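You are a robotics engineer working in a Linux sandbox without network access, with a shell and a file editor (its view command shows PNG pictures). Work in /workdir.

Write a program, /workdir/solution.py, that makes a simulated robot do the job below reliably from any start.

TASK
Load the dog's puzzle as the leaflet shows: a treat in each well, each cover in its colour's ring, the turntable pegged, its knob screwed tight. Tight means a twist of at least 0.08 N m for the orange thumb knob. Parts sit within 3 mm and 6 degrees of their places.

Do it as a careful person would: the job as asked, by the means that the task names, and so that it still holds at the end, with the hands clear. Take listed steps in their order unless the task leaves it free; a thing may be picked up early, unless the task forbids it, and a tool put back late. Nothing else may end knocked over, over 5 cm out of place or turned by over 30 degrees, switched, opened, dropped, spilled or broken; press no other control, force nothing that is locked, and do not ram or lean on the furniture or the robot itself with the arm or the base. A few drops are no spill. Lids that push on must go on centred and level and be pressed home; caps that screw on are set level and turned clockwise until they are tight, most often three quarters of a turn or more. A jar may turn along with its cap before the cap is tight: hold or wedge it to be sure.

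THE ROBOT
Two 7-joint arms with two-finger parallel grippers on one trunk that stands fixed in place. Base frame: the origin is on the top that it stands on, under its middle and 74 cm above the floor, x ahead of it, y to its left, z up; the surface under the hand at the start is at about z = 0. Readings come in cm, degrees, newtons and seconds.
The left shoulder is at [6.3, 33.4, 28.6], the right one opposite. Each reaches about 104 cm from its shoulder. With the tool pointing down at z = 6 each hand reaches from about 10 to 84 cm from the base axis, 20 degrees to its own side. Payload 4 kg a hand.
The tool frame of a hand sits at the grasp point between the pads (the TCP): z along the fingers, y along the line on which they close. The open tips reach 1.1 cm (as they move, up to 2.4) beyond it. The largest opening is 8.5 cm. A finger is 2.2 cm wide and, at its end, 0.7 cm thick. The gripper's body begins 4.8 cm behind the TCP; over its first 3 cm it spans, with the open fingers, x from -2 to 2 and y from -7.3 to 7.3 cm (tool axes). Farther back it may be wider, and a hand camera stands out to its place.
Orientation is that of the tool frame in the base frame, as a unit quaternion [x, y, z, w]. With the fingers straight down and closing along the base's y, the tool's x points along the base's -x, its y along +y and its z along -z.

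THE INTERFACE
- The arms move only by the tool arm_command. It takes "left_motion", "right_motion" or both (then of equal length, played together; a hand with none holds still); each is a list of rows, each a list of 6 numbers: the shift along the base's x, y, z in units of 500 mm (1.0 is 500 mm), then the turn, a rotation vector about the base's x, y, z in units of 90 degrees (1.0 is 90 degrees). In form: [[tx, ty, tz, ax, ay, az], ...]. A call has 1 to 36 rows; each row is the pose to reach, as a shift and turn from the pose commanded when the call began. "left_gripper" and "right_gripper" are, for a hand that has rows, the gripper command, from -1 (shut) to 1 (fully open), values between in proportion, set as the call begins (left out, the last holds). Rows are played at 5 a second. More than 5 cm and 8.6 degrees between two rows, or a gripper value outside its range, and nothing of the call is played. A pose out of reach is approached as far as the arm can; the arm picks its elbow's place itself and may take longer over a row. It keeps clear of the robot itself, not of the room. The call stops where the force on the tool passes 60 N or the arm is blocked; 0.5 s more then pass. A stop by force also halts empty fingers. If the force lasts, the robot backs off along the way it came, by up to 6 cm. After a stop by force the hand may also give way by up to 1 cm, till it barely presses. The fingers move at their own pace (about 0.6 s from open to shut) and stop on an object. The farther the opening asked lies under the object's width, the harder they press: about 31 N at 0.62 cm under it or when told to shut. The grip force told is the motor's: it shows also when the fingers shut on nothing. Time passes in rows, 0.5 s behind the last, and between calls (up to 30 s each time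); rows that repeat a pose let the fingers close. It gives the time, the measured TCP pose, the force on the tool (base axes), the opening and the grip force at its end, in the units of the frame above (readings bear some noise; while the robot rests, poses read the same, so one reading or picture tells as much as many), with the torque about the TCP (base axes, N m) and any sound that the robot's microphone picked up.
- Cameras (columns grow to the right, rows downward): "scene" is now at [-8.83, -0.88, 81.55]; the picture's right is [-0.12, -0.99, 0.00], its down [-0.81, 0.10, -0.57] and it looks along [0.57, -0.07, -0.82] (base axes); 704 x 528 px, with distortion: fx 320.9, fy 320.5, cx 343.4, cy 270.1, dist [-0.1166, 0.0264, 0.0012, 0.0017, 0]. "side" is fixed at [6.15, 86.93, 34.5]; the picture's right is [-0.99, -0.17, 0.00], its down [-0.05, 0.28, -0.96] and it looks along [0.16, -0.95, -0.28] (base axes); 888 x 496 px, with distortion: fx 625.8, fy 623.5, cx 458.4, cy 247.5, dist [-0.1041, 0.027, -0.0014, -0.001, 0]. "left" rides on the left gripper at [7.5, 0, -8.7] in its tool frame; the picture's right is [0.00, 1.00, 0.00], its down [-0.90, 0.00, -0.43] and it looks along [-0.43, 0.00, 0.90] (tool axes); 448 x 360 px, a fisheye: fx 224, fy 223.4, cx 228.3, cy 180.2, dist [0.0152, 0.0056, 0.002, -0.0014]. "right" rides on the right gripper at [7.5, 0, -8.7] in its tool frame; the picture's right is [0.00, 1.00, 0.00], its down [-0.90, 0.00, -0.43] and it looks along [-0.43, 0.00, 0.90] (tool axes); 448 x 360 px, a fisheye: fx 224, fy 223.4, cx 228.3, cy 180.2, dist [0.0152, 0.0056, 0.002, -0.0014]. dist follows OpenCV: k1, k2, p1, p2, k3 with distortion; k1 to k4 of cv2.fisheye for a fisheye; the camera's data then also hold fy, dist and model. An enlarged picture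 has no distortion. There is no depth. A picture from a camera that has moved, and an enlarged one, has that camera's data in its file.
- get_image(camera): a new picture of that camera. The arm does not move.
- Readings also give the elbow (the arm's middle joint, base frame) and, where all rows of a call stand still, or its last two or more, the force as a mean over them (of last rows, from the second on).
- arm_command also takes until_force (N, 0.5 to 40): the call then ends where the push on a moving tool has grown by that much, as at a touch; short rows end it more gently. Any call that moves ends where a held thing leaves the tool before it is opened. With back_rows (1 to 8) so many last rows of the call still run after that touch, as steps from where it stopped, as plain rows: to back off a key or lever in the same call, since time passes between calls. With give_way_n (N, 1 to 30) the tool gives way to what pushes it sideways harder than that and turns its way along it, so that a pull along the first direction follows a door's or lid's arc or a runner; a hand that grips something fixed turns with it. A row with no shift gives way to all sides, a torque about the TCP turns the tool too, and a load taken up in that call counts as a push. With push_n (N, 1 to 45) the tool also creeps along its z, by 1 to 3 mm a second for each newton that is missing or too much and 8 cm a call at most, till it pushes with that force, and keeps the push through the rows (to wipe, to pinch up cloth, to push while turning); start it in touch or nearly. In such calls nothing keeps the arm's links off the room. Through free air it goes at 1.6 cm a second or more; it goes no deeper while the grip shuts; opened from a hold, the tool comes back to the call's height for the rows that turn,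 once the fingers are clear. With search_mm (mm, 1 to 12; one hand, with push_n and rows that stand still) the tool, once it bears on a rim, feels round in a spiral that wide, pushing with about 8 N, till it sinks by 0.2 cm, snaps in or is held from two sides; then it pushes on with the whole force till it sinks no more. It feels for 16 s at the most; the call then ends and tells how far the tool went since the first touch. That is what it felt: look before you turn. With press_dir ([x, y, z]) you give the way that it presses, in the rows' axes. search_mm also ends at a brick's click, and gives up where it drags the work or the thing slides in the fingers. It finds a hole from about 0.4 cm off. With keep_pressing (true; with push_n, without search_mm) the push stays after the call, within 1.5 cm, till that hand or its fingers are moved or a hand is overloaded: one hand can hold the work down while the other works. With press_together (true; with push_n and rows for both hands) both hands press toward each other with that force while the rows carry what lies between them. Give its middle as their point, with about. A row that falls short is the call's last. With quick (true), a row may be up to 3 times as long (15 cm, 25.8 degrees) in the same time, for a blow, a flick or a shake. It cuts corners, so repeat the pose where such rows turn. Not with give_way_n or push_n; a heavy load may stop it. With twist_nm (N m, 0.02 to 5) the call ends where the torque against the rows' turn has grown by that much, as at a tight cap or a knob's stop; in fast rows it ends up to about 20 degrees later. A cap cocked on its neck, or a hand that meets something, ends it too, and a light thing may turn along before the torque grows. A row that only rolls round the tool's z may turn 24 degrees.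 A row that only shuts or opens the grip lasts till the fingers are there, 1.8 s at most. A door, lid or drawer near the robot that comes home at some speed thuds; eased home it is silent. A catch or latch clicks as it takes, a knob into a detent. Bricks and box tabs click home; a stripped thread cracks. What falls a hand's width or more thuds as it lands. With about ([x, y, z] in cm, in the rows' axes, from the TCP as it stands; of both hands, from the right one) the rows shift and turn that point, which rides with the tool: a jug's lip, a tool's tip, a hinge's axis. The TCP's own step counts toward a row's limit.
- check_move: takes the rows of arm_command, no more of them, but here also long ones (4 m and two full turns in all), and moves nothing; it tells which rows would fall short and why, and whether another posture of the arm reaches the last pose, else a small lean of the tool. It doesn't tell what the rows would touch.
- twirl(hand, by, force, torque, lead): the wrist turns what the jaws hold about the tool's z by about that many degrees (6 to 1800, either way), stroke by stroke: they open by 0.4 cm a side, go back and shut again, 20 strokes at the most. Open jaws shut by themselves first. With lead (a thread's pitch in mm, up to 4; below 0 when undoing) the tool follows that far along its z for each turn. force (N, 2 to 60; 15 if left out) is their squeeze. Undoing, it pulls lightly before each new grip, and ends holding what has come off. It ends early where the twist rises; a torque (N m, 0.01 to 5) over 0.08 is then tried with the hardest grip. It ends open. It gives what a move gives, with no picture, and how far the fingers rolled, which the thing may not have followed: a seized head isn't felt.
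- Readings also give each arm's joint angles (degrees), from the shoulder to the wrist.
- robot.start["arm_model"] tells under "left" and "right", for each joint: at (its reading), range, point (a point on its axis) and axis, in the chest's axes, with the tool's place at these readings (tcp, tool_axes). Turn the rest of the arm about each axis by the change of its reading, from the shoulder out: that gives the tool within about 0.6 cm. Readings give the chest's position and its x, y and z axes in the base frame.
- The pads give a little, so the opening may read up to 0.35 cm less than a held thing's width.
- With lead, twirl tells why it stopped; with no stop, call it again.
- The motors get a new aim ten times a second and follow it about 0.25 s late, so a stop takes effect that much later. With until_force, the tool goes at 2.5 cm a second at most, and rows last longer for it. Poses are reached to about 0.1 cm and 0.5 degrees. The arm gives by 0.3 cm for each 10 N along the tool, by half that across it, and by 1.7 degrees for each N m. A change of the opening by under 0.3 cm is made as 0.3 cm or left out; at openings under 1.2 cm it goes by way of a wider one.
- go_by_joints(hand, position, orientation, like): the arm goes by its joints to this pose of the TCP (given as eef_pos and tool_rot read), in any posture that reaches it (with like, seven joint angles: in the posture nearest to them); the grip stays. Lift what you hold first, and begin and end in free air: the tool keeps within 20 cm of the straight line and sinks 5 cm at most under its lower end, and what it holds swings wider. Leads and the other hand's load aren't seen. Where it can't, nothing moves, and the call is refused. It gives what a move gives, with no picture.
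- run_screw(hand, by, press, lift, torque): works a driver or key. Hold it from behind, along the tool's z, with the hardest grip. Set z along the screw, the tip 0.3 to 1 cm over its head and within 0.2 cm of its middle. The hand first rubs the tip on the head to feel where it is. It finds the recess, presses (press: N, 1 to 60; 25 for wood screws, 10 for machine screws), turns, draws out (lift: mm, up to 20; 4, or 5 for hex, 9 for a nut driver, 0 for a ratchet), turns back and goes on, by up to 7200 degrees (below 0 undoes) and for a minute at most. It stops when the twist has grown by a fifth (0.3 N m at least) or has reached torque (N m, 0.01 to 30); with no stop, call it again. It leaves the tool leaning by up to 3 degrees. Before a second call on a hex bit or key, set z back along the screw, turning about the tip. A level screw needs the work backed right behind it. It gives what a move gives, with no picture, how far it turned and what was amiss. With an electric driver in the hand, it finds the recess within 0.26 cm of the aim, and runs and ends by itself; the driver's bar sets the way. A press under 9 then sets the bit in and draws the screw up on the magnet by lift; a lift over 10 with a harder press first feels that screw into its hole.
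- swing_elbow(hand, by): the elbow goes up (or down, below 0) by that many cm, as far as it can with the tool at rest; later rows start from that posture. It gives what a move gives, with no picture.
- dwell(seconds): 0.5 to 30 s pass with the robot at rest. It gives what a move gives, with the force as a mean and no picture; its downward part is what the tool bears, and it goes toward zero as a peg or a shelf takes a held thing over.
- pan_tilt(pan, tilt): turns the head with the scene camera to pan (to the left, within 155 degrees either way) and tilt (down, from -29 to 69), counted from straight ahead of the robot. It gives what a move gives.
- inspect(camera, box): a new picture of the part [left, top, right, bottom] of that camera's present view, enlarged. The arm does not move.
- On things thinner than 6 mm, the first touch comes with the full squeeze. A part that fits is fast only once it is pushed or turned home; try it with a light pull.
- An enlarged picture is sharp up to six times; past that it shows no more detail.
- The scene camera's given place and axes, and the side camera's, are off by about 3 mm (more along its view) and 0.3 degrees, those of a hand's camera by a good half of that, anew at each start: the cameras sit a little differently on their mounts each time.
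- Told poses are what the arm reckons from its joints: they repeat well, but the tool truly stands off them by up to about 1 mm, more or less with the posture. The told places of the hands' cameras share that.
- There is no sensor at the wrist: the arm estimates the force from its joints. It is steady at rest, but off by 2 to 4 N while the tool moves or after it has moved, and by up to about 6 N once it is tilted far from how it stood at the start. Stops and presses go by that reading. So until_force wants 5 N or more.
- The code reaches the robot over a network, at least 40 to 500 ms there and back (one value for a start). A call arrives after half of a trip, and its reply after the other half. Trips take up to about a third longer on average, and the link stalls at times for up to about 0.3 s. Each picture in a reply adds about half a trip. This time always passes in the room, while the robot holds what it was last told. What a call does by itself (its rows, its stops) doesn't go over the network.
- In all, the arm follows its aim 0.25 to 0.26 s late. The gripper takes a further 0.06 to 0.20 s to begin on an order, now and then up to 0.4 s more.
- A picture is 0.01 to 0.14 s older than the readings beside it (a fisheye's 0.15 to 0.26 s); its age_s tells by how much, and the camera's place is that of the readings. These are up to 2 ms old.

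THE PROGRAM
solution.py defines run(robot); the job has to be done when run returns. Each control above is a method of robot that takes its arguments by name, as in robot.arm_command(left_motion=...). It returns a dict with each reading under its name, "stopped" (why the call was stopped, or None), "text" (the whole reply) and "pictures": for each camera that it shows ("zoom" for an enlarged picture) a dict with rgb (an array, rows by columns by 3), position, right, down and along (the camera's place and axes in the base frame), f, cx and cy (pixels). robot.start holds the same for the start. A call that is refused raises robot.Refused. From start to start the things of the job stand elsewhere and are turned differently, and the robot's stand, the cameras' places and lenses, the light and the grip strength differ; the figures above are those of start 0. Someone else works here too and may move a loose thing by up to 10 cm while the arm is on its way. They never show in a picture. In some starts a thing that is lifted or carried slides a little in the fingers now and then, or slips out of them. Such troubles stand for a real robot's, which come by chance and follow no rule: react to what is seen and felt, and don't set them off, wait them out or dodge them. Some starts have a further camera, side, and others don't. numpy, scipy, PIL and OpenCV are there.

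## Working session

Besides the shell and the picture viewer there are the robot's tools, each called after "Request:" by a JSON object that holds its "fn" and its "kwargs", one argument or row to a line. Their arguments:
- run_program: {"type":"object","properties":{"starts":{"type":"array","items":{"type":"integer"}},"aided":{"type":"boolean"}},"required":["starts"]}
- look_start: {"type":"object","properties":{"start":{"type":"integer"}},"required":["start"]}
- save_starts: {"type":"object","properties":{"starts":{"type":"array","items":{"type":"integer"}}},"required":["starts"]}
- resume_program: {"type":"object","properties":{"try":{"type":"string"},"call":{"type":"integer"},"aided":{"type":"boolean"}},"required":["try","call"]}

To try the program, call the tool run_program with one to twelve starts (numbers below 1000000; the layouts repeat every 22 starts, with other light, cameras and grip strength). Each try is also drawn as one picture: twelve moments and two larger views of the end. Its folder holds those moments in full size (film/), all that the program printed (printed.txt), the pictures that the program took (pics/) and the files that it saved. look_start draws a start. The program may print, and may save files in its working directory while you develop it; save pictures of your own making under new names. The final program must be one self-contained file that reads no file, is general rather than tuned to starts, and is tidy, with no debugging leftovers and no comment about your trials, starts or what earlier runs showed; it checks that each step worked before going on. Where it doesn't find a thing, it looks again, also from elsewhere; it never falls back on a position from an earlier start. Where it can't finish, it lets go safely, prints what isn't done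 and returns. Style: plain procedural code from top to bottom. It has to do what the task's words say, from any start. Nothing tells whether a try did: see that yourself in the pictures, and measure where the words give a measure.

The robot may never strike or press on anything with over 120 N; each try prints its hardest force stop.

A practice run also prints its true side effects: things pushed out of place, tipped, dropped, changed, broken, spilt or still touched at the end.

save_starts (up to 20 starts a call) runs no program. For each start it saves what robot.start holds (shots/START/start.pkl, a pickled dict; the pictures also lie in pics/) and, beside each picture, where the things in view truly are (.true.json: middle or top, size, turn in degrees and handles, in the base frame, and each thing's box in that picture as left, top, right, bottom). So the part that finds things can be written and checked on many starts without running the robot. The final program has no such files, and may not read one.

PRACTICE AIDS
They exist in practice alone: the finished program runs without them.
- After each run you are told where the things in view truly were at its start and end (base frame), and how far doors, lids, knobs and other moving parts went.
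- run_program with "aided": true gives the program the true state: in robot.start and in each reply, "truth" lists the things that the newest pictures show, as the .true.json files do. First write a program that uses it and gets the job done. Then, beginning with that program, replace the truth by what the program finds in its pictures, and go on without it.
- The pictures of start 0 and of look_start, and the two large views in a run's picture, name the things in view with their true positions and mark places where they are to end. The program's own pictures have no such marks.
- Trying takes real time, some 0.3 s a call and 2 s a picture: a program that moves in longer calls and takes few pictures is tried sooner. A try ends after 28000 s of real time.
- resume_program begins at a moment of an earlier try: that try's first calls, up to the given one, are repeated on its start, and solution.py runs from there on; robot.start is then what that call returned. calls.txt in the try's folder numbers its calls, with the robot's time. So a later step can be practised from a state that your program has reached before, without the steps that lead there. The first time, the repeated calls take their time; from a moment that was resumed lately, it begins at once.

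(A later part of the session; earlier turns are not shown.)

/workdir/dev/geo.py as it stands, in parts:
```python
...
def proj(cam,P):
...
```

Request:
{"fn": "run_program", "kwargs": {
  "starts": [2,3,12,16],
  "aided": true
}}

```text
start 2: the program ran to its end; ended at 123 s after 104 calls; force stops 0; side effects: none; picture: runs/009_start2/film.png
truly, at the start (base frame, cm): puzzle board middle [26.5, 14.9, 3.2], turned -93.0 degrees; dog treat middle [25.9, -10.9, 1.3], turned -117.0 degrees; dog treat middle [23.1, -15.3, 1.3], turned -137.0 degrees; dog treat middle [19.8, -19.4, 1.3], turned -105.0 degrees; dog treat middle [20.2, -10.0, 1.3], turned -130.0 degrees; dog treat middle [17.0, -14.4, 1.3], turned -111.0 degrees; red puzzle cover middle [34.9, -18.3, 1.9], turned 6.0 degrees; yellow puzzle cover middle [46.0, 10.6, 1.9], turned -169.0 degrees; green puzzle cover middle [48.0, -1.3, 1.9], turned 86.0 degrees; puzzle turntable middle [34.7, 43.5, 1.0], turned -43.0 degrees; locking peg middle [48.8, 45.1, 2.6], turned -122.0 degrees; orange thumb knob middle [48.2, 22.4, 0.9], turned -174.0 degrees; leaflet middle [63.2, 17.5, 13.3], turned -86.0 degrees; treat tray middle [20.8, -13.7, 0.4], turned -125.0 degrees; peg stand middle [37.0, 57.5, 1.5], turned -90.0 degrees
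truly, at the end (base frame, cm): puzzle board middle [26.5, 14.9, 3.2], turned -93.0 degrees; dog treat middle [35.9, -10.9, 0.9], turned -117.0 degrees; dog treat middle [23.1, -15.3, 1.3], turned -137.0 degrees; dog treat middle [19.8, -19.4, 1.3], turned -105.0 degrees; dog treat middle [20.2, -10.0, 1.3], turned -130.0 degrees; dog treat middle [17.0, -14.4, 1.3], turned -111.0 degrees; red puzzle cover middle [33.6, -16.9, 1.9], turned 8.0 degrees; yellow puzzle cover middle [46.3, 10.4, 1.9], turned -171.0 degrees; green puzzle cover middle [48.1, -1.4, 1.9], turned 87.0 degrees; puzzle turntable middle [34.7, 43.5, 1.0], turned -43.0 degrees; locking peg middle [48.0, 42.4, 1.1], turned 164.0 degrees; orange thumb knob middle [48.2, 23.4, 0.9], turned -180.0 degrees
 -117.0, 'tilt': 0, 'foot_top_z': [0.0, 1.7]}
goj right [ 34.9 -18.3  12. ] -> [34.86, -18.29, 11.98] None dt 10.6 like [27.0, 19.0, 0.0, 125.0, 0.0, 36.0, -80.0] [28.5, 19.2, 1.9, 124.6, -0.6, 36.2, -79.1] ang 0.36
move right [ 34.9 -18.3   5.4] -> [34.94, -18.31, 5.41] None el [24.3, -24.01, 65.42] [27.6, 28.9, 1.4, 128.5, -2.3, 22.5, -77.7] F [-1.9, -0.8, -0.6] w 6.72 []
move right [ 34.9 -18.3   3.4] -> [34.87, -18.34, 3.37] None el [26.2, -23.22, 64.2] [27.3, 32.3, 1.1, 129.3, -2.5, 18.5, -76.9] F [-0.3, -1.2, -0.5] w 6.72 []
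move right [ 34.87 -18.34   3.37] -> [34.83, -18.31, 3.39] None el [26.21, -23.09, 64.2] [27.4, 32.2, 1.1, 129.4, -2.5, 18.4, -77.0] F [-1.4, -1.5, -0.7] w 4.68 []
move right [ 34.9 -18.3  12.9] -> [34.93, -18.32, 12.89] None el [17.7, -27.2, 68.59] [28.6, 18.0, 2.7, 123.9, -1.7, 38.1, -77.7] F [-0.7, 0.2, -1.4] w 4.68 []
move right [ 34.93 -18.32  12.89] -> [34.95, -18.34, 12.93] None el [17.7, -27.1, 68.59] [29.0, 18.1, 2.8, 123.7, -1.3, 38.4, -78.2] F [-1.5, 0.3, 0.2] w 8.48 []
DROP red puzzle cover [ 34.9 -18.3   1.9] {'name': 'red puzzle cover', 'centre': [33.6, -16.9, 1.9], 'size': [4.7, 4.7, 3.7], 'yaw': 8.0, 'tilt': 0, 'foot_top_z': [0.0, 3.7]}
goj right [48.  -1.3 12. ] -> [47.97, -1.26, 12.02] None dt 6.9 like [37.0, 40.0, 0.0, 85.0, -0.0, 55.0, -80.0] [37.4, 39.7, 0.8, 85.1, -0.6, 55.3, -79.7] ang 0.34
move right [48.  -1.3  5.4] -> [48.07, -1.36, 5.42] None el [30.09, -15.39, 58.2] [37.2, 45.2, 0.7, 88.8, -0.9, 45.7, -78.7] F [-0.5, -0.6, 0.9] w 6.68 []
move right [48.  -1.3  3.4] -> [47.94, -1.27, 3.32] None el [30.8, -14.4, 57.1] [37.8, 47.3, 1.2, 89.1, -0.8, 43.5, -79.2] F [-1.6, -0.7, -1.1] w 6.68 []
move right [47.94 -1.27  3.32] -> [47.93, -1.27, 3.3] None el [30.8, -14.4, 57.1] [37.9, 47.3, 1.3, 89.2, -0.9, 43.5, -79.4] F [-0.1, -0.2, -0.5] w 4.64 []
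move right [48.  -1.3 12.9] -> [48.04, -1.33, 12.99] None el [27.21, -17.3, 61.29] [37.8, 38.9, 1.5, 84.7, -1.2, 56.4, -78.9] F [-2.1, -1.5, -0.1] w 4.64 []
move right [48.04 -1.33 12.99] -> [48.05, -1.33, 12.91] None el [27.19, -17.22, 61.31] [37.8, 38.9, 1.5, 84.8, -1.2, 56.3, -78.9] F [-2.0, -1.5, 0.2] w 8.52 []
DROP green puzzle cover [48.  -1.3  1.9] {'name': 'green puzzle cover', 'centre': [48.1, -1.4, 1.9], 'size': [4.7, 4.7, 3.7], 'yaw': 87.0, 'tilt': 0, 'foot_top_z': [0.0, 3.7]}
goj right [ 32 -35  62] -> [31.95, -34.99, 62.0] None dt 9.7 like [-11.0, -18.0, 0.0, 68.0, -5.0, 101.0, 8.0] [-9.9, -18.5, 0.7, 68.3, -5.2, 100.6, 8.3] ang 0.12
166.9471492767334

start 3: the program ran to its end; ended at 103 s after 89 calls; force stops 0; side effects: none; picture: runs/009_start3/film.png
truly, at the start (base frame, cm): puzzle board middle [26.1, -1.3, 3.2], turned -97.0 degrees; dog treat middle [30.3, -24.6, 1.3], turned -76.0 degrees; dog treat middle [31.0, -29.8, 1.3], turned -96.0 degrees; dog treat middle [31.3, -35.0, 1.3], turned -64.0 degrees; dog treat middle [25.4, -27.7, 1.3], turned -89.0 degrees; dog treat middle [25.8, -33.0, 1.3], turned -70.0 degrees; red puzzle cover middle [7.6, -21.7, 1.9], turned -68.0 degrees; yellow puzzle cover middle [45.9, -7.1, 1.9], turned 44.0 degrees; green puzzle cover middle [46.4, -25.3, 1.9], turned -53.0 degrees; puzzle turntable middle [20.6, 37.0, 1.0], turned 171.0 degrees; locking peg middle [34.1, 21.7, 2.6], turned 39.0 degrees; orange thumb knob middle [44.4, 8.0, 0.9], turned 50.0 degrees; leaflet middle [62.7, -2.2, 13.3], turned -91.0 degrees; treat tray middle [28.2, -30.1, 0.4], turned -84.0 degrees; peg stand middle [37.0, 37.5, 1.5], turned -90.0 degrees
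truly, at the end (base frame, cm): puzzle board middle [26.1, -1.3, 3.2], turned -97.0 degrees; dog treat middle [40.4, -24.7, 0.9], turned -75.0 degrees; dog treat middle [31.0, -29.8, 1.3], turned -96.0 degrees; dog treat middle [31.3, -35.0, 1.3], turned -64.0 degrees; dog treat middle [25.4, -27.7, 1.3], turned -89.0 degrees; dog treat middle [25.8, -33.0, 1.3], turned -70.0 degrees; red puzzle cover middle [7.6, -21.7, 1.9], turned -68.0 degrees; yellow puzzle cover middle [45.9, -7.1, 1.9], turned 45.0 degrees; green puzzle cover middle [46.7, -26.1, 1.9], turned -53.0 degrees; puzzle turntable middle [20.6, 37.0, 1.0], turned 171.0 degrees; locking peg middle [34.0, 21.7, 2.6], turned 31.0 degrees; orange thumb knob middle [44.4, 8.2, 0.9], turned 45.0 degrees
2.5, -1.9, 135.7, 0.8, 31.6, -5.5] ang 0.27
move right [ 30.3  -24.6    5.55] -> [30.27, -24.65, 5.57] None el [22.79, -28.21, 66.88] [17.8, 24.6, -1.0, 140.3, 1.4, 15.3, -6.1] F [2.3, 0.2, 0.1] w 3.76 []
move right [ 30.3  -24.6    3.55] -> [30.31, -24.59, 3.5] None el [25.5, -27.09, 65.41] [18.2, 29.0, -0.7, 141.0, 1.6, 10.1, -6.3] F [1.8, -0.5, 1.3] w 3.72 []
move right [ 30.31 -24.59   3.5 ] -> [30.3, -24.6, 3.52] None el [25.52, -27.19, 65.4] [18.2, 28.9, -0.7, 141.1, 1.6, 10.1, -6.3] F [2.0, -0.4, 1.3] w 1.63 []
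move right [ 30.3  -24.6   13.05] -> [30.23, -24.56, 13.1] None el [13.7, -31.2, 69.91] [17.0, 10.8, -2.1, 134.5, 0.6, 34.8, -5.6] F [2.6, 1.4, -3.2] w 1.63 []
move right [ 40.3  -24.6   13.05] -> [40.44, -24.65, 12.99] None el [20.6, -29.61, 67.91] [15.1, 20.8, 2.1, 118.8, -1.2, 40.2, 1.4] F [0.0, -0.1, -0.9] w 1.63 []
move right [ 40.44 -24.65  12.99] -> [40.41, -24.65, 13.02] None el [20.5, -29.71, 67.92] [15.1, 20.7, 2.0, 119.0, -1.0, 40.0, 1.7] F [-1.1, 0.2, -0.5] w 8.47 []
DROP dog treat [ 30.3 -24.6   1.3] {'name': 'dog treat', 'centre': [40.4, -24.7, 0.9], 'size': [1.7, 1.7, 1.7], 'yaw': -75.0, 'tilt': 0, 'foot_top_z': [0.0, 1.7]}
goj right [ 46.4 -25.3  12. ] -> [46.42, -25.32, 11.99] None dt 9.1 like [11.0, 28.0, 0.0, 109.0, -0.0, 43.0, -80.0] [10.4, 27.7, -0.1, 108.9, -0.1, 43.4, -79.6] ang 0.16
move right [ 46.4 -25.3   5.4] -> [46.4, -25.25, 5.36] None el [30.11, -29.01, 62.89] [10.7, 35.4, 0.2, 112.2, -0.5, 32.5, -79.2] F [1.7, -0.3, 1.4] w 6.69 []
move right [ 46.4 -25.3   3.4] -> [46.38, -25.36, 3.47] None el [31.29, -28.41, 61.9] [11.5, 37.6, 0.9, 113.4, -0.3, 28.7, -79.7] F [1.1, 0.5, 0.9] w 6.69 []
move right [ 46.38 -25.36   3.47] -> [46.36, -25.36, 3.5] None el [31.2, -28.4, 61.92] [11.6, 37.6, 1.0, 113.4, -0.3, 28.7, -79.7] F [1.4, -0.3, 0.6] w 4.64 []
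move right [ 46.4 -25.3  12.9] -> [46.47, -25.3, 12.85] None el [24.7, -29.8, 66.11] [11.3, 26.8, 1.2, 108.5, -0.9, 44.6, -78.8] F [3.1, 1.1, -1.1] w 4.64 []
move right [ 46.47 -25.3   12.85] -> [46.45, -25.31, 12.8] None el [24.89, -29.8, 66.0] [11.2, 27.1, 1.1, 108.0, -1.0, 45.3, -78.7] F [2.9, 0.8, -0.5] w 8.51 []
DROP green puzzle cover [ 46.4 -25.3   1.9] {'name': 'green puzzle cover', 'centre': [46.7, -26.1, 1.9], 'size': [4.7, 4.7, 3.7], 'yaw': -53.0, 'tilt': 0, 'foot_top_z': [0.0, 3.7]}
goj right [ 32 -35  62] -> [32.0, -35.05, 62.0] None dt 9.5 like [-11.0, -18.0, 0.0, 68.0, -5.0, 101.0, 8.0] [-11.2, -18.5, 0.1, 68.3, -5.7, 100.5, 9.1] ang 0.29
139.45482993125916

start 12: the program ran to its end; ended at 97 s after 88 calls; force stops 0; side effects: none; picture: runs/009_start12/film.png
truly, at the start (base frame, cm): puzzle board middle [30.4, -2.4, 3.2], turned 167.0 degrees; dog treat middle [28.8, -29.7, 1.3], turned -95.0 degrees; dog treat middle [27.8, -34.8, 1.3], turned -115.0 degrees; dog treat middle [26.4, -39.8, 1.3], turned -83.0 degrees; dog treat middle [23.2, -31.0, 1.3], turned -108.0 degrees; dog treat middle [21.9, -36.2, 1.3], turned -89.0 degrees; red puzzle cover middle [38.1, -32.2, 1.9], turned 68.0 degrees; yellow puzzle cover middle [52.9, 29.9, 1.9], turned 113.0 degrees; green puzzle cover middle [40.0, -19.4, 1.9], turned 16.0 degrees; puzzle turntable middle [20.7, 20.0, 1.0], turned 85.0 degrees; locking peg middle [54.6, 42.1, 2.6], turned -98.0 degrees; orange thumb knob middle [39.6, 30.3, 0.9], turned 90.0 degrees; leaflet middle [63.8, -2.3, 13.3], turned -88.0 degrees; treat tray middle [25.1, -34.2, 0.4], turned -103.0 degrees
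truly, at the end (base frame, cm): puzzle board middle [30.4, -2.4, 3.2], turned 167.0 degrees; dog treat middle [28.8, -29.7, 1.3], turned -95.0 degrees; dog treat middle [27.8, -34.8, 1.3], turned -115.0 degrees; dog treat middle [26.4, -39.8, 1.3], turned -83.0 degrees; dog treat middle [23.2, -31.0, 1.3], turned -108.0 degrees; dog treat middle [21.9, -36.2, 1.3], turned -89.0 degrees; red puzzle cover middle [38.1, -37.7, 1.9], turned 69.0 degrees; yellow puzzle cover middle [52.9, 30.0, 1.9], turned 113.0 degrees; green puzzle cover middle [39.7, -19.4, 1.9], turned 13.0 degrees; puzzle turntable middle [20.7, 20.0, 1.0], turned 85.0 degrees; locking peg middle [54.6, 42.1, 2.6], turned -88.0 degrees; orange thumb knob middle [39.7, 29.3, 0.9], turned 86.0 degrees
00.5, 8.6] ang 0.17
goj right [ 38.1 -32.2  12. ] -> [38.09, -32.22, 11.95] None dt 5.1 like [1.0, 19.0, 0.0, 125.0, -0.0, 36.0, -80.0] [2.2, 18.9, 1.5, 125.2, -1.2, 36.0, -78.5] ang 0.22
move right [ 38.1 -32.2   5.4] -> [38.09, -32.17, 5.41] None el [26.19, -32.48, 65.48] [3.0, 28.6, 2.0, 129.2, -1.8, 22.1, -78.2] F [-1.4, 1.7, 1.9] w 6.72 []
move right [ 38.1 -32.2   3.4] -> [38.06, -32.18, 3.43] None el [28.3, -32.88, 64.3] [1.8, 31.9, 1.0, 130.0, -2.3, 17.9, -76.8] F [-2.4, 0.9, 2.6] w 6.72 []
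move right [ 38.06 -32.18   3.43] -> [38.07, -32.2, 3.45] None el [28.19, -32.91, 64.3] [1.7, 31.9, 1.0, 130.1, -2.3, 17.8, -76.8] F [-2.1, 0.8, 2.5] w 4.67 []
move right [ 38.1 -32.2  12.9] -> [38.14, -32.21, 12.94] None el [18.91, -32.61, 68.6] [4.0, 17.7, 3.2, 124.2, -1.1, 38.2, -78.8] F [-1.4, 1.9, -2.6] w 4.67 []
move right [ 38.14 -32.21  12.94] -> [38.14, -32.21, 12.93] None el [18.91, -32.61, 68.6] [4.0, 17.7, 3.2, 124.2, -1.1, 38.2, -78.8] F [-1.5, 2.0, -2.2] w 8.53 []
DROP red puzzle cover [ 38.1 -32.2   1.9] {'name': 'red puzzle cover', 'centre': [38.1, -37.7, 1.9], 'size': [4.7, 4.7, 3.7], 'yaw': 69.0, 'tilt': 0, 'foot_top_z': [0.0, 3.7]}
goj right [ 40.  -19.4  12. ] -> [39.99, -19.4, 11.98] None dt 5.6 like [22.0, 23.0, 0.0, 117.0, -0.0, 39.0, -80.0] [22.5, 23.5, 1.0, 116.9, -0.3, 40.0, -79.6] ang 0.47
move right [ 40.  -19.4   5.4] -> [40.02, -19.43, 5.42] None el [26.82, -25.31, 64.29] [21.7, 31.8, 0.6, 121.1, -1.3, 27.0, -78.4] F [-1.0, 0.6, 2.4] w 6.72 []
move right [ 40.  -19.4   3.4] -> [39.98, -19.4, 3.38] None el [28.51, -24.6, 63.2] [21.8, 34.7, 0.6, 121.8, -1.6, 23.3, -78.2] F [-2.9, -0.5, 2.3] w 6.72 []
move right [ 39.98 -19.4    3.38] -> [39.99, -19.42, 3.41] None el [28.4, -24.29, 63.19] [22.6, 34.7, 1.2, 121.6, -1.3, 23.6, -78.7] F [-2.8, 0.3, 1.3] w 4.67 []
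move right [ 40.  -19.4  12.9] -> [39.98, -19.34, 12.93] None el [20.8, -27.42, 67.62] [22.8, 22.0, 1.8, 116.8, -1.5, 41.0, -78.1] F [-1.8, -0.8, -1.6] w 4.67 []
move right [ 39.98 -19.34  12.93] -> [39.99, -19.35, 12.9] None el [20.8, -27.42, 67.62] [22.8, 22.1, 1.8, 116.8, -1.5, 40.9, -78.1] F [-2.0, -0.9, -1.1] w 8.53 []
DROP green puzzle cover [ 40.  -19.4   1.9] {'name': 'green puzzle cover', 'centre': [39.7, -19.4, 1.9], 'size': [4.7, 4.7, 3.7], 'yaw': 13.0, 'tilt': 0, 'foot_top_z': [0.0, 3.7]}
goj right [ 32 -35  62] -> [31.95, -34.97, 62.0] None dt 9.0 like [-11.0, -18.0, 0.0, 68.0, -5.0, 101.0, 8.0] [-10.1, -18.5, 0.6, 68.2, -5.4, 100.6, 8.2] ang 0.26
132.68022871017456

start 16: the program ran to its end; ended at 122 s after 89 calls; force stops 0; side effects: none; picture: runs/009_start16/film.png
truly, at the start (base frame, cm): puzzle board middle [29.2, 5.4, 3.2], turned -91.0 degrees; dog treat middle [33.4, -20.5, 1.3], turned -112.0 degrees; dog treat middle [31.0, -25.1, 1.3], turned -132.0 degrees; dog treat middle [28.1, -29.5, 1.3], turned -100.0 degrees; dog treat middle [27.6, -20.1, 1.3], turned -125.0 degrees; dog treat middle [24.9, -24.7, 1.3], turned -106.0 degrees; red puzzle cover middle [46.3, 2.9, 1.9], turned 147.0 degrees; yellow puzzle cover middle [41.1, 31.0, 1.9], turned 42.0 degrees; green puzzle cover middle [9.9, 0.8, 1.9], turned -18.0 degrees; puzzle turntable middle [23.4, 33.3, 1.0], turned -172.0 degrees; locking peg middle [19.8, 46.7, 2.6], turned -73.0 degrees; orange thumb knob middle [47.4, 17.6, 0.9], turned 159.0 degrees; leaflet middle [62.5, 8.4, 13.3], turned -88.0 degrees; treat tray middle [28.6, -23.7, 0.4], turned -120.0 degrees; peg stand middle [37.0, 47.5, 1.5], turned -90.0 degrees
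truly, at the end (base frame, cm): puzzle board middle [29.2, 5.4, 3.2], turned -91.0 degrees; dog treat middle [43.5, -20.7, 0.9], turned -121.0 degrees; dog treat middle [31.0, -25.1, 1.3], turned -132.0 degrees; dog treat middle [28.1, -29.5, 1.3], turned -100.0 degrees; dog treat middle [27.6, -20.1, 1.3], turned -125.0 degrees; dog treat middle [24.9, -24.7, 1.3], turned -106.0 degrees; red puzzle cover middle [41.8, 1.3, 1.9], turned 150.0 degrees; yellow puzzle cover middle [41.3, 31.0, 1.9], turned 42.0 degrees; green puzzle cover middle [9.9, 0.8, 1.9], turned -19.0 degrees; puzzle turntable middle [23.4, 33.3, 1.0], turned -172.0 degrees; locking peg middle [19.8, 46.7, 2.6], turned -73.0 degrees; orange thumb knob middle [47.4, 17.5, 0.9], turned 162.0 degrees
centre': [43.5, -20.7, 0.9], 'size': [1.7, 1.7, 1.7], 'yaw': -121.0, 'tilt': 0, 'foot_top_z': [0.0, 1.7]}
goj right [46.3  2.9 12. ] -> [46.28, 2.94, 11.97] None dt 12.5 like [42.0, 41.0, 0.0, 82.0, -0.0, 57.0, -80.0] [42.5, 41.3, 1.5, 81.9, -1.0, 57.0, -79.2] ang 0.26
move right [46.3  2.9  5.4] -> [46.34, 2.93, 5.42] None el [29.1, -12.89, 57.4] [42.1, 46.7, 1.3, 85.3, -1.6, 47.9, -78.5] F [-1.3, -0.9, -1.2] w 6.66 []
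move right [46.3  2.9  3.4] -> [46.27, 2.86, 3.43] None el [29.61, -12.1, 56.5] [42.6, 48.5, 1.6, 86.1, -1.4, 45.4, -78.6] F [-3.0, -1.6, -0.3] w 6.66 []
move right [46.27  2.86  3.43] -> [46.25, 2.84, 3.38] None el [29.6, -12.09, 56.41] [42.6, 48.5, 1.6, 86.1, -1.4, 45.4, -78.6] F [-2.9, -1.6, -0.2] w 4.62 []
move right [46.3  2.9 12.9] -> [46.31, 2.87, 12.94] None el [26.4, -14.8, 60.61] [42.9, 40.5, 2.1, 81.6, -1.3, 58.0, -78.6] F [-2.2, -0.3, -0.5] w 4.62 []
move right [46.31  2.87 12.94] -> [46.33, 2.89, 12.94] None el [26.41, -14.99, 60.71] [42.5, 40.3, 1.9, 82.0, -1.6, 57.4, -78.3] F [-1.1, 0.1, 0.2] w 8.53 []
DROP red puzzle cover [46.3  2.9  1.9] {'name': 'red puzzle cover', 'centre': [41.8, 1.3, 1.9], 'size': [4.7, 4.7, 3.7], 'yaw': 150.0, 'tilt': 0, 'foot_top_z': [0.0, 3.7]}
goj right [ 9.9  0.8 12. ] -> [9.87, 0.77, 12.04] None dt 7.7 like [83.0, 21.0, 0.0, 122.0, 0.0, 37.0, -80.0] [82.4, 20.7, -1.0, 121.9, 0.6, 37.3, -80.2] ang 0.18
move right [9.9 0.8 5.4] -> [9.93, 0.79, 5.31] None el [9.3, -12.12, 64.89] [82.5, 30.2, -0.7, 125.6, 0.7, 24.3, -80.2] F [-2.9, -1.2, 1.1] w 6.73 []
move right [9.9 0.8 3.4] -> [9.94, 0.85, 3.45] None el [9.4, -10.29, 63.8] [82.7, 33.1, -0.5, 126.3, 0.5, 20.5, -80.5] F [-3.7, -2.8, 2.0] w 6.73 []
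move right [9.94 0.85 3.45] -> [9.94, 0.85, 3.47] None el [9.41, -10.31, 63.9] [82.7, 33.0, -0.5, 126.4, 0.5, 20.4, -80.5] F [-3.5, -2.8, 2.0] w 4.62 []
move right [ 9.9  0.8 12.9] -> [9.84, 0.78, 12.95] None el [8.29, -19.0, 68.2] [82.7, 19.7, -0.7, 120.9, 0.4, 39.6, -80.2] F [-2.4, 0.0, 0.1] w 4.62 []
move right [ 9.84  0.78 12.95] -> [9.87, 0.8, 12.91] None el [8.2, -19.01, 68.19] [83.1, 19.8, -0.5, 121.0, 0.8, 39.5, -80.7] F [-2.0, -0.3, -0.3] w 8.53 []
DROP green puzzle cover [9.9 0.8 1.9] {'name': 'green puzzle cover', 'centre': [9.9, 0.8, 1.9], 'size': [4.7, 4.7, 3.7], 'yaw': -19.0, 'tilt': 0, 'foot_top_z': [0.0, 3.7]}
goj right [ 32 -35  62] -> [31.99, -35.03, 62.05] None dt 10.7 like [-11.0, -18.0, 0.0, 68.0, -5.0, 101.0, 8.0] [-9.4, -18.5, 1.2, 68.2, -5.4, 100.6, 8.3] ang 0.38
156.39920783042908
```

```bash
cd /workdir/runs; ls; for d in $(ls -d 009* 01*); do echo $d; grep -E "^(DROP|SLIP|MOVED|goj ref)" $d/printed.txt | sed -e "s/'size.*'tilt/tilt/" -e "s/{'name': '[a-z ]*',//" -e "s/, 'box.*//"; tail -1 $d/printed.txt; done
```

```text
003_start19
004_start19
005_start19
006_start0
008_start20
009_start12
009_start16
009_start2
009_start3
009_start12
DROP locking peg [54.6 42.1  2.6]  'centre': [54.6, 42.1, 2.6], tilt': 0, 'foot_top_z': [0.0, 5.2]}
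DROP orange thumb knob [39.6 30.3  0.9]  'centre': [39.7, 29.3, 0.9], tilt': 0, 'foot_top_z': [0.0, 1.8]}
DROP yellow puzzle cover [52.9 29.9  1.9]  'centre': [52.9, 30.0, 1.9], tilt': 0, 'foot_top_z': [0.0, 3.7]}
DROP red puzzle cover [ 38.1 -32.2   1.9]  'centre': [38.1, -37.7, 1.9], tilt': 0, 'foot_top_z': [0.0, 3.7]}
DROP green puzzle cover [ 40.  -19.4   1.9]  'centre': [39.7, -19.4, 1.9], tilt': 0, 'foot_top_z': [0.0, 3.7]}
132.68022871017456
009_start16
DROP orange thumb knob [47.4 17.6  0.9]  'centre': [47.4, 17.5, 0.9], tilt': 0, 'foot_top_z': [0.0, 1.8]}
DROP yellow puzzle cover [41.1 31.   1.9]  'centre': [41.3, 31.0, 1.9], tilt': 0, 'foot_top_z': [0.0, 3.7]}
DROP dog treat [ 33.4 -20.5   1.3]  'centre': [43.5, -20.7, 0.9], tilt': 0, 'foot_top_z': [0.0, 1.7]}
DROP red puzzle cover [46.3  2.9  1.9]  'centre': [41.8, 1.3, 1.9], tilt': 0, 'foot_top_z': [0.0, 3.7]}
DROP green puzzle cover [9.9 0.8 1.9]  'centre': [9.9, 0.8, 1.9], tilt': 0, 'foot_top_z': [0.0, 3.7]}
156.39920783042908
009_start2
DROP locking peg [48.8 45.1  2.6]  'centre': [48.0, 42.4, 1.1], tilt': 91, 'foot_top_z': [-0.4, 2.6]}
DROP orange thumb knob [48.2 22.4  0.9]  'centre': [48.2, 23.4, 0.9], tilt': 0, 'foot_top_z': [0.0, 1.8]}
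DROP yellow puzzle cover [46.  10.6  1.9]  'centre': [46.3, 10.4, 1.9], tilt': 0, 'foot_top_z': [0.0, 3.7]}
DROP dog treat [ 25.9 -10.9   1.3]  'centre': [35.9, -10.9, 0.9], tilt': 0, 'foot_top_z': [0.0, 1.7]}
DROP red puzzle cover [ 34.9 -18.3   1.9]  'centre': [33.6, -16.9, 1.9], tilt': 0, 'foot_top_z': [0.0, 3.7]}
DROP green puzzle cover [48.  -1.3  1.9]  'centre': [48.1, -1.4, 1.9], tilt': 0, 'foot_top_z': [0.0, 3.7]}
166.9471492767334
009_start3
DROP locking peg [34.1 21.7  2.6]  'centre': [34.0, 21.7, 2.6], tilt': 0, 'foot_top_z': [0.0, 5.2]}
DROP orange thumb knob [44.4  8.   0.9]  'centre': [44.4, 8.2, 0.9], tilt': 0, 'foot_top_z': [0.0, 1.8]}
DROP yellow puzzle cover [45.9 -7.1  1.9]  'centre': [45.9, -7.1, 1.9], tilt': 0, 'foot_top_z': [0.0, 3.7]}
DROP dog treat [ 30.3 -24.6   1.3]  'centre': [40.4, -24.7, 0.9], tilt': 0, 'foot_top_z': [0.0, 1.7]}
DROP green puzzle cover [ 46.4 -25.3   1.9]  'centre': [46.7, -26.1, 1.9], tilt': 0, 'foot_top_z': [0.0, 3.7]}
139.45482993125916ls: cannot access '01*': No such file or directory
```

```bash
cd /workdir/runs; python3 -c "
import cv2,numpy as np,glob
f=lambda d,n,s: cv2.resize(cv2.imread('009_start%d/%s.png'%(d,n)),s)
print(cv2.imread('009_start16/endL.png').shape)
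r1=np.hstack([f(16,'end',(704,528)),f(16,'endL',(572,528)),f(16,'endR',(572,528))])
r2=np.hstack([f(16,'parkleft',(384,308)),f(2,'parkright',(384,308)),f(2,'dog_a',(360,308)),f(2,'dog_h',(360,308)),f(2,'dog_d',(360,308))])
r3=np.hstack([f(2,n,(308,308)) for n in ['locking_h','locking_d','orange_h','yellow_h','red_a']]+[f(16,'green_a',(308,308))])
cv2.imwrite('/tmp/a.png',np.vstack([r1,r2,r3]))
"
```

```text
(525, 704, 3)
```

View /tmp/a.png

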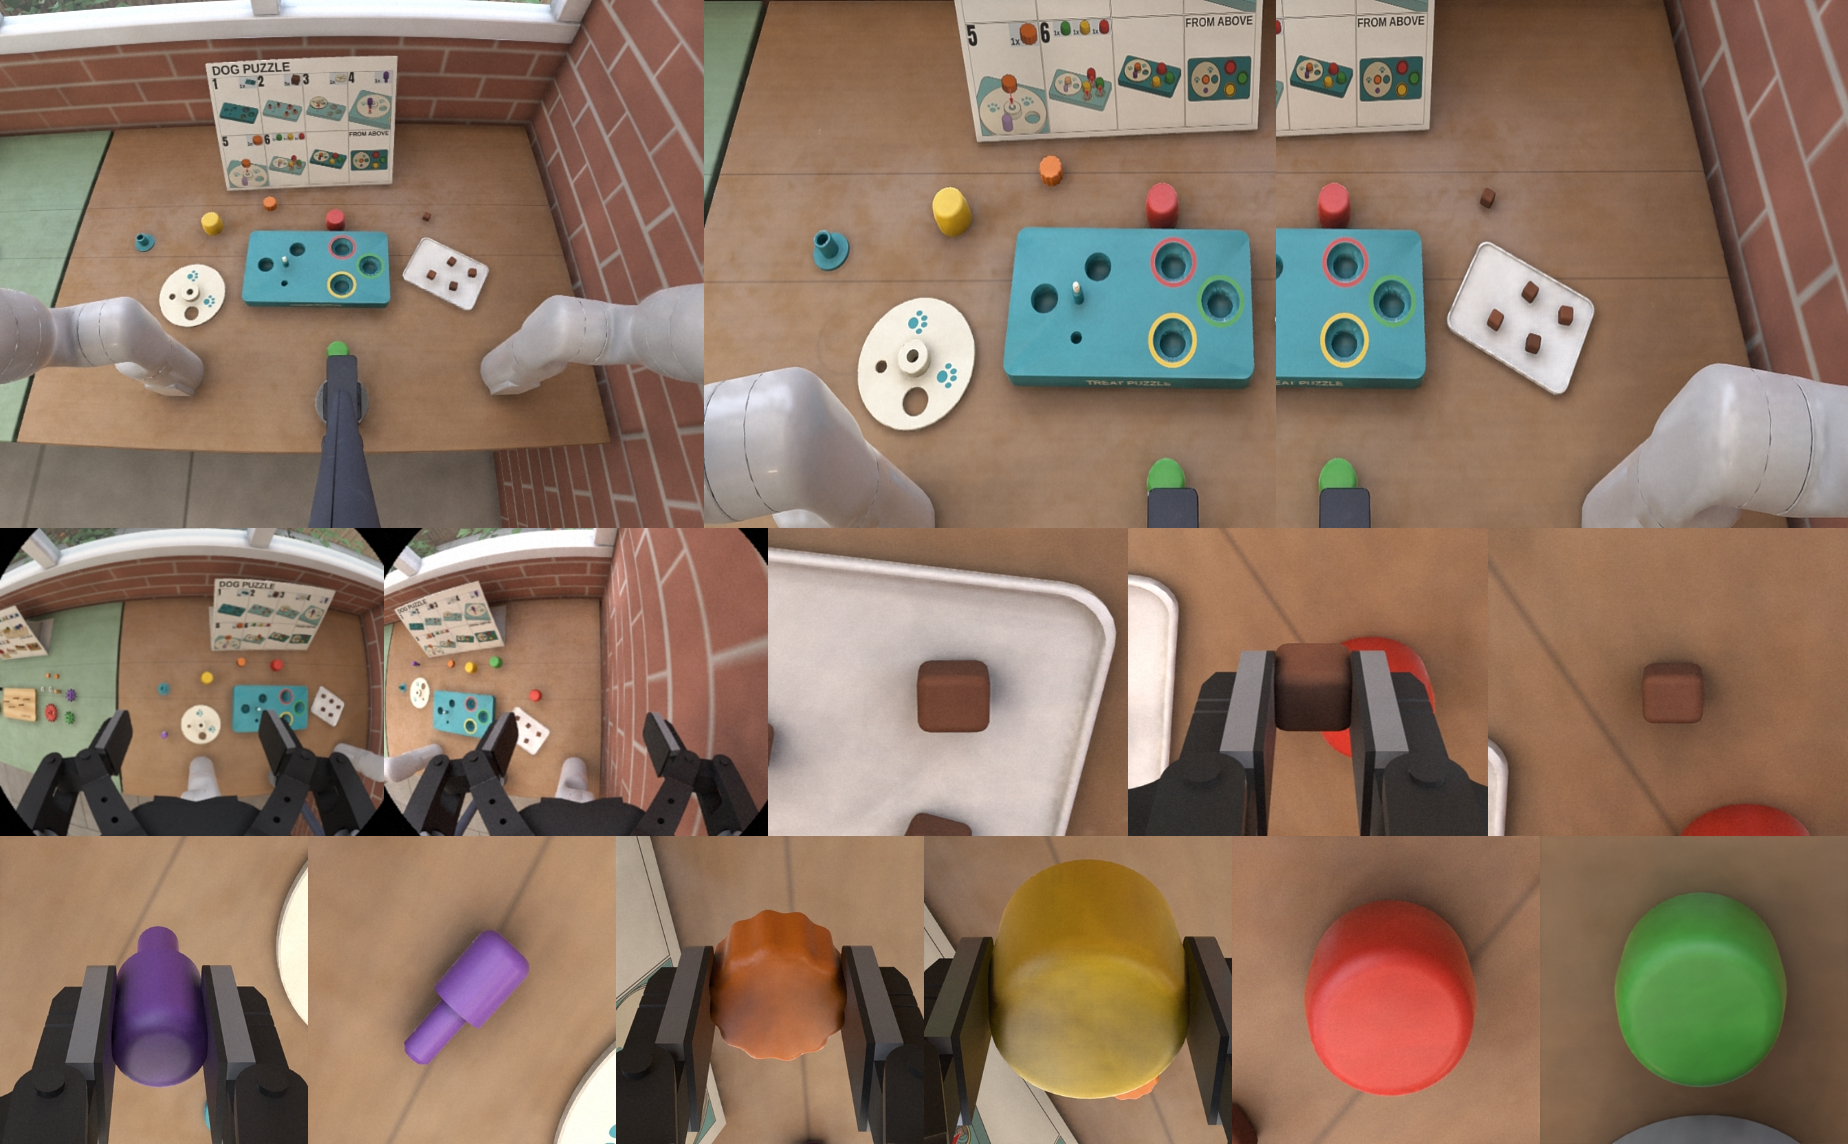

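```bash
cd /workdir
cat > /tmp/t.py <<'E'
import sys,json,collections; sys.path.insert(0,'/workdir/dev')
from geo import *
np.set_printoptions(precision=2,suppress=True,linewidth=170)
def hsv(im): return cv2.cvtColor(cv2.GaussianBlur(im.astype(np.float32)/255,(0,0),.8),cv2.COLOR_RGB2HSV)
for s in (2,3,12,16):
    P=pickle.load(open(f'/workdir/runs/009_start{s}/pics.pkl','rb'))
    for n in ['scene','parkleft','parkright','orange_a','orange_h','dog_a','dog_d']:
        if n not in P: continue
        h=hsv(P[n]['rgb']); wood=(h[...,0]>18)&(h[...,0]<40)&(h[...,1]>.25)&(h[...,1]<.62)&(h[...,2]>.25)
        o=f'{s} {n} wood '+str(np.percentile(h[wood],[3,50,97],axis=0).T.ravel())
        if 'truth' in P[n] and n[-2]=='_':
            t=P[n]['truth']; u=proj(P[n],np.array(t['centre'])); k=int(P[n]['f']*t['size'][0]*.33/np.linalg.norm(P[n]['position']-t['centre']))
            q=h[int(u[1]-k):int(u[1]+k),int(u[0]-k):int(u[0]+k)].reshape(-1,3); o+=' obj '+str(np.percentile(q,[10,50,90],axis=0).T.ravel())
        print(o)
E
python3 /tmp/t.py
```

```text
2 scene wood [18.39 25.3  29.02  0.26  0.4   0.52  0.35  0.56  0.71]
2 parkleft wood [18.48 26.83 33.55  0.29  0.4   0.5   0.39  0.62  0.77]
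2 parkright wood [18.77 24.56 27.59  0.29  0.4   0.47  0.38  0.66  0.85]
2 orange_a wood [23.53 26.37 28.4   0.33  0.39  0.44  0.39  0.55  0.62] obj [22.58 23.57 24.14  0.66  0.69  0.74  0.83  0.86  0.88]
2 orange_h wood [19.69 27.1  29.5   0.31  0.38  0.6   0.3   0.63  0.72]
2 dog_a wood [21.88 24.59 26.45  0.36  0.43  0.47  0.4   0.52  0.59] obj [14.98 16.15 17.23  0.46  0.52  0.53  0.36  0.43  0.47]
2 dog_d wood [21.93 24.28 26.2   0.42  0.46  0.5   0.43  0.58  0.63] obj [15.36 16.4  17.43  0.5   0.52  0.53  0.35  0.46  0.49]
3 scene wood [18.47 28.   36.09  0.26  0.44  0.57  0.32  0.49  0.69]
3 parkleft wood [18.43 28.59 34.81  0.3   0.37  0.47  0.29  0.43  0.54]
3 parkright wood [18.59 25.82 28.98  0.3   0.4   0.48  0.36  0.58  0.72]
3 orange_a wood [24.28 27.67 29.52  0.26  0.35  0.41  0.34  0.46  0.5 ] obj [22.99 24.27 25.13  0.63  0.68  0.71  0.7   0.72  0.73]
3 orange_h wood [18.92 28.59 30.11  0.26  0.34  0.56  0.38  0.51  0.58]
3 dog_a wood [24.81 27.   28.22  0.35  0.4   0.42  0.35  0.46  0.54] obj [16.59 17.25 17.89  0.5   0.51  0.52  0.41  0.44  0.44]
3 dog_d wood [25.04 26.42 27.77  0.4   0.44  0.48  0.36  0.52  0.58] obj [16.7  17.41 18.15  0.51  0.52  0.53  0.4   0.41  0.42]
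12 scene wood [18.58 26.91 30.21  0.28  0.42  0.54  0.27  0.48  0.71]
12 parkleft wood [18.62 25.55 33.81  0.29  0.43  0.54  0.29  0.56  0.82]
12 parkright wood [19.55 26.14 28.53  0.31  0.39  0.46  0.31  0.55  0.76]
12 orange_a wood [23.21 24.97 26.63  0.39  0.42  0.45  0.49  0.59  0.66] obj [21.91 22.49 23.11  0.65  0.7   0.83  0.71  0.89  0.92]
12 orange_h wood [23.27 26.05 27.29  0.39  0.43  0.48  0.43  0.63  0.67]
16 scene wood [18.75 25.44 28.72  0.29  0.38  0.5   0.36  0.55  0.7 ]
16 parkleft wood [18.42 25.99 33.7   0.28  0.43  0.53  0.33  0.52  0.68]
16 parkright wood [18.49 25.6  28.66  0.29  0.4   0.48  0.37  0.63  0.86]
16 orange_a wood [22.32 25.33 27.49  0.33  0.42  0.47  0.33  0.46  0.5 ] obj [22.08 22.96 23.56  0.69  0.71  0.74  0.7   0.72  0.73]
16 orange_h wood [20.14 26.63 33.46  0.28  0.41  0.6   0.33  0.55  0.6 ]
16 dog_a wood [18.72 25.62 27.4   0.35  0.43  0.5   0.32  0.43  0.5 ] obj [16.89 17.41 17.94  0.52  0.53  0.53  0.38  0.39  0.4 ]
16 dog_d wood [24.42 25.51 26.63  0.42  0.46  0.49  0.42  0.53  0.59] obj [16.78 17.23 17.76  0.52  0.52  0.53  0.42  0.42  0.43]
```

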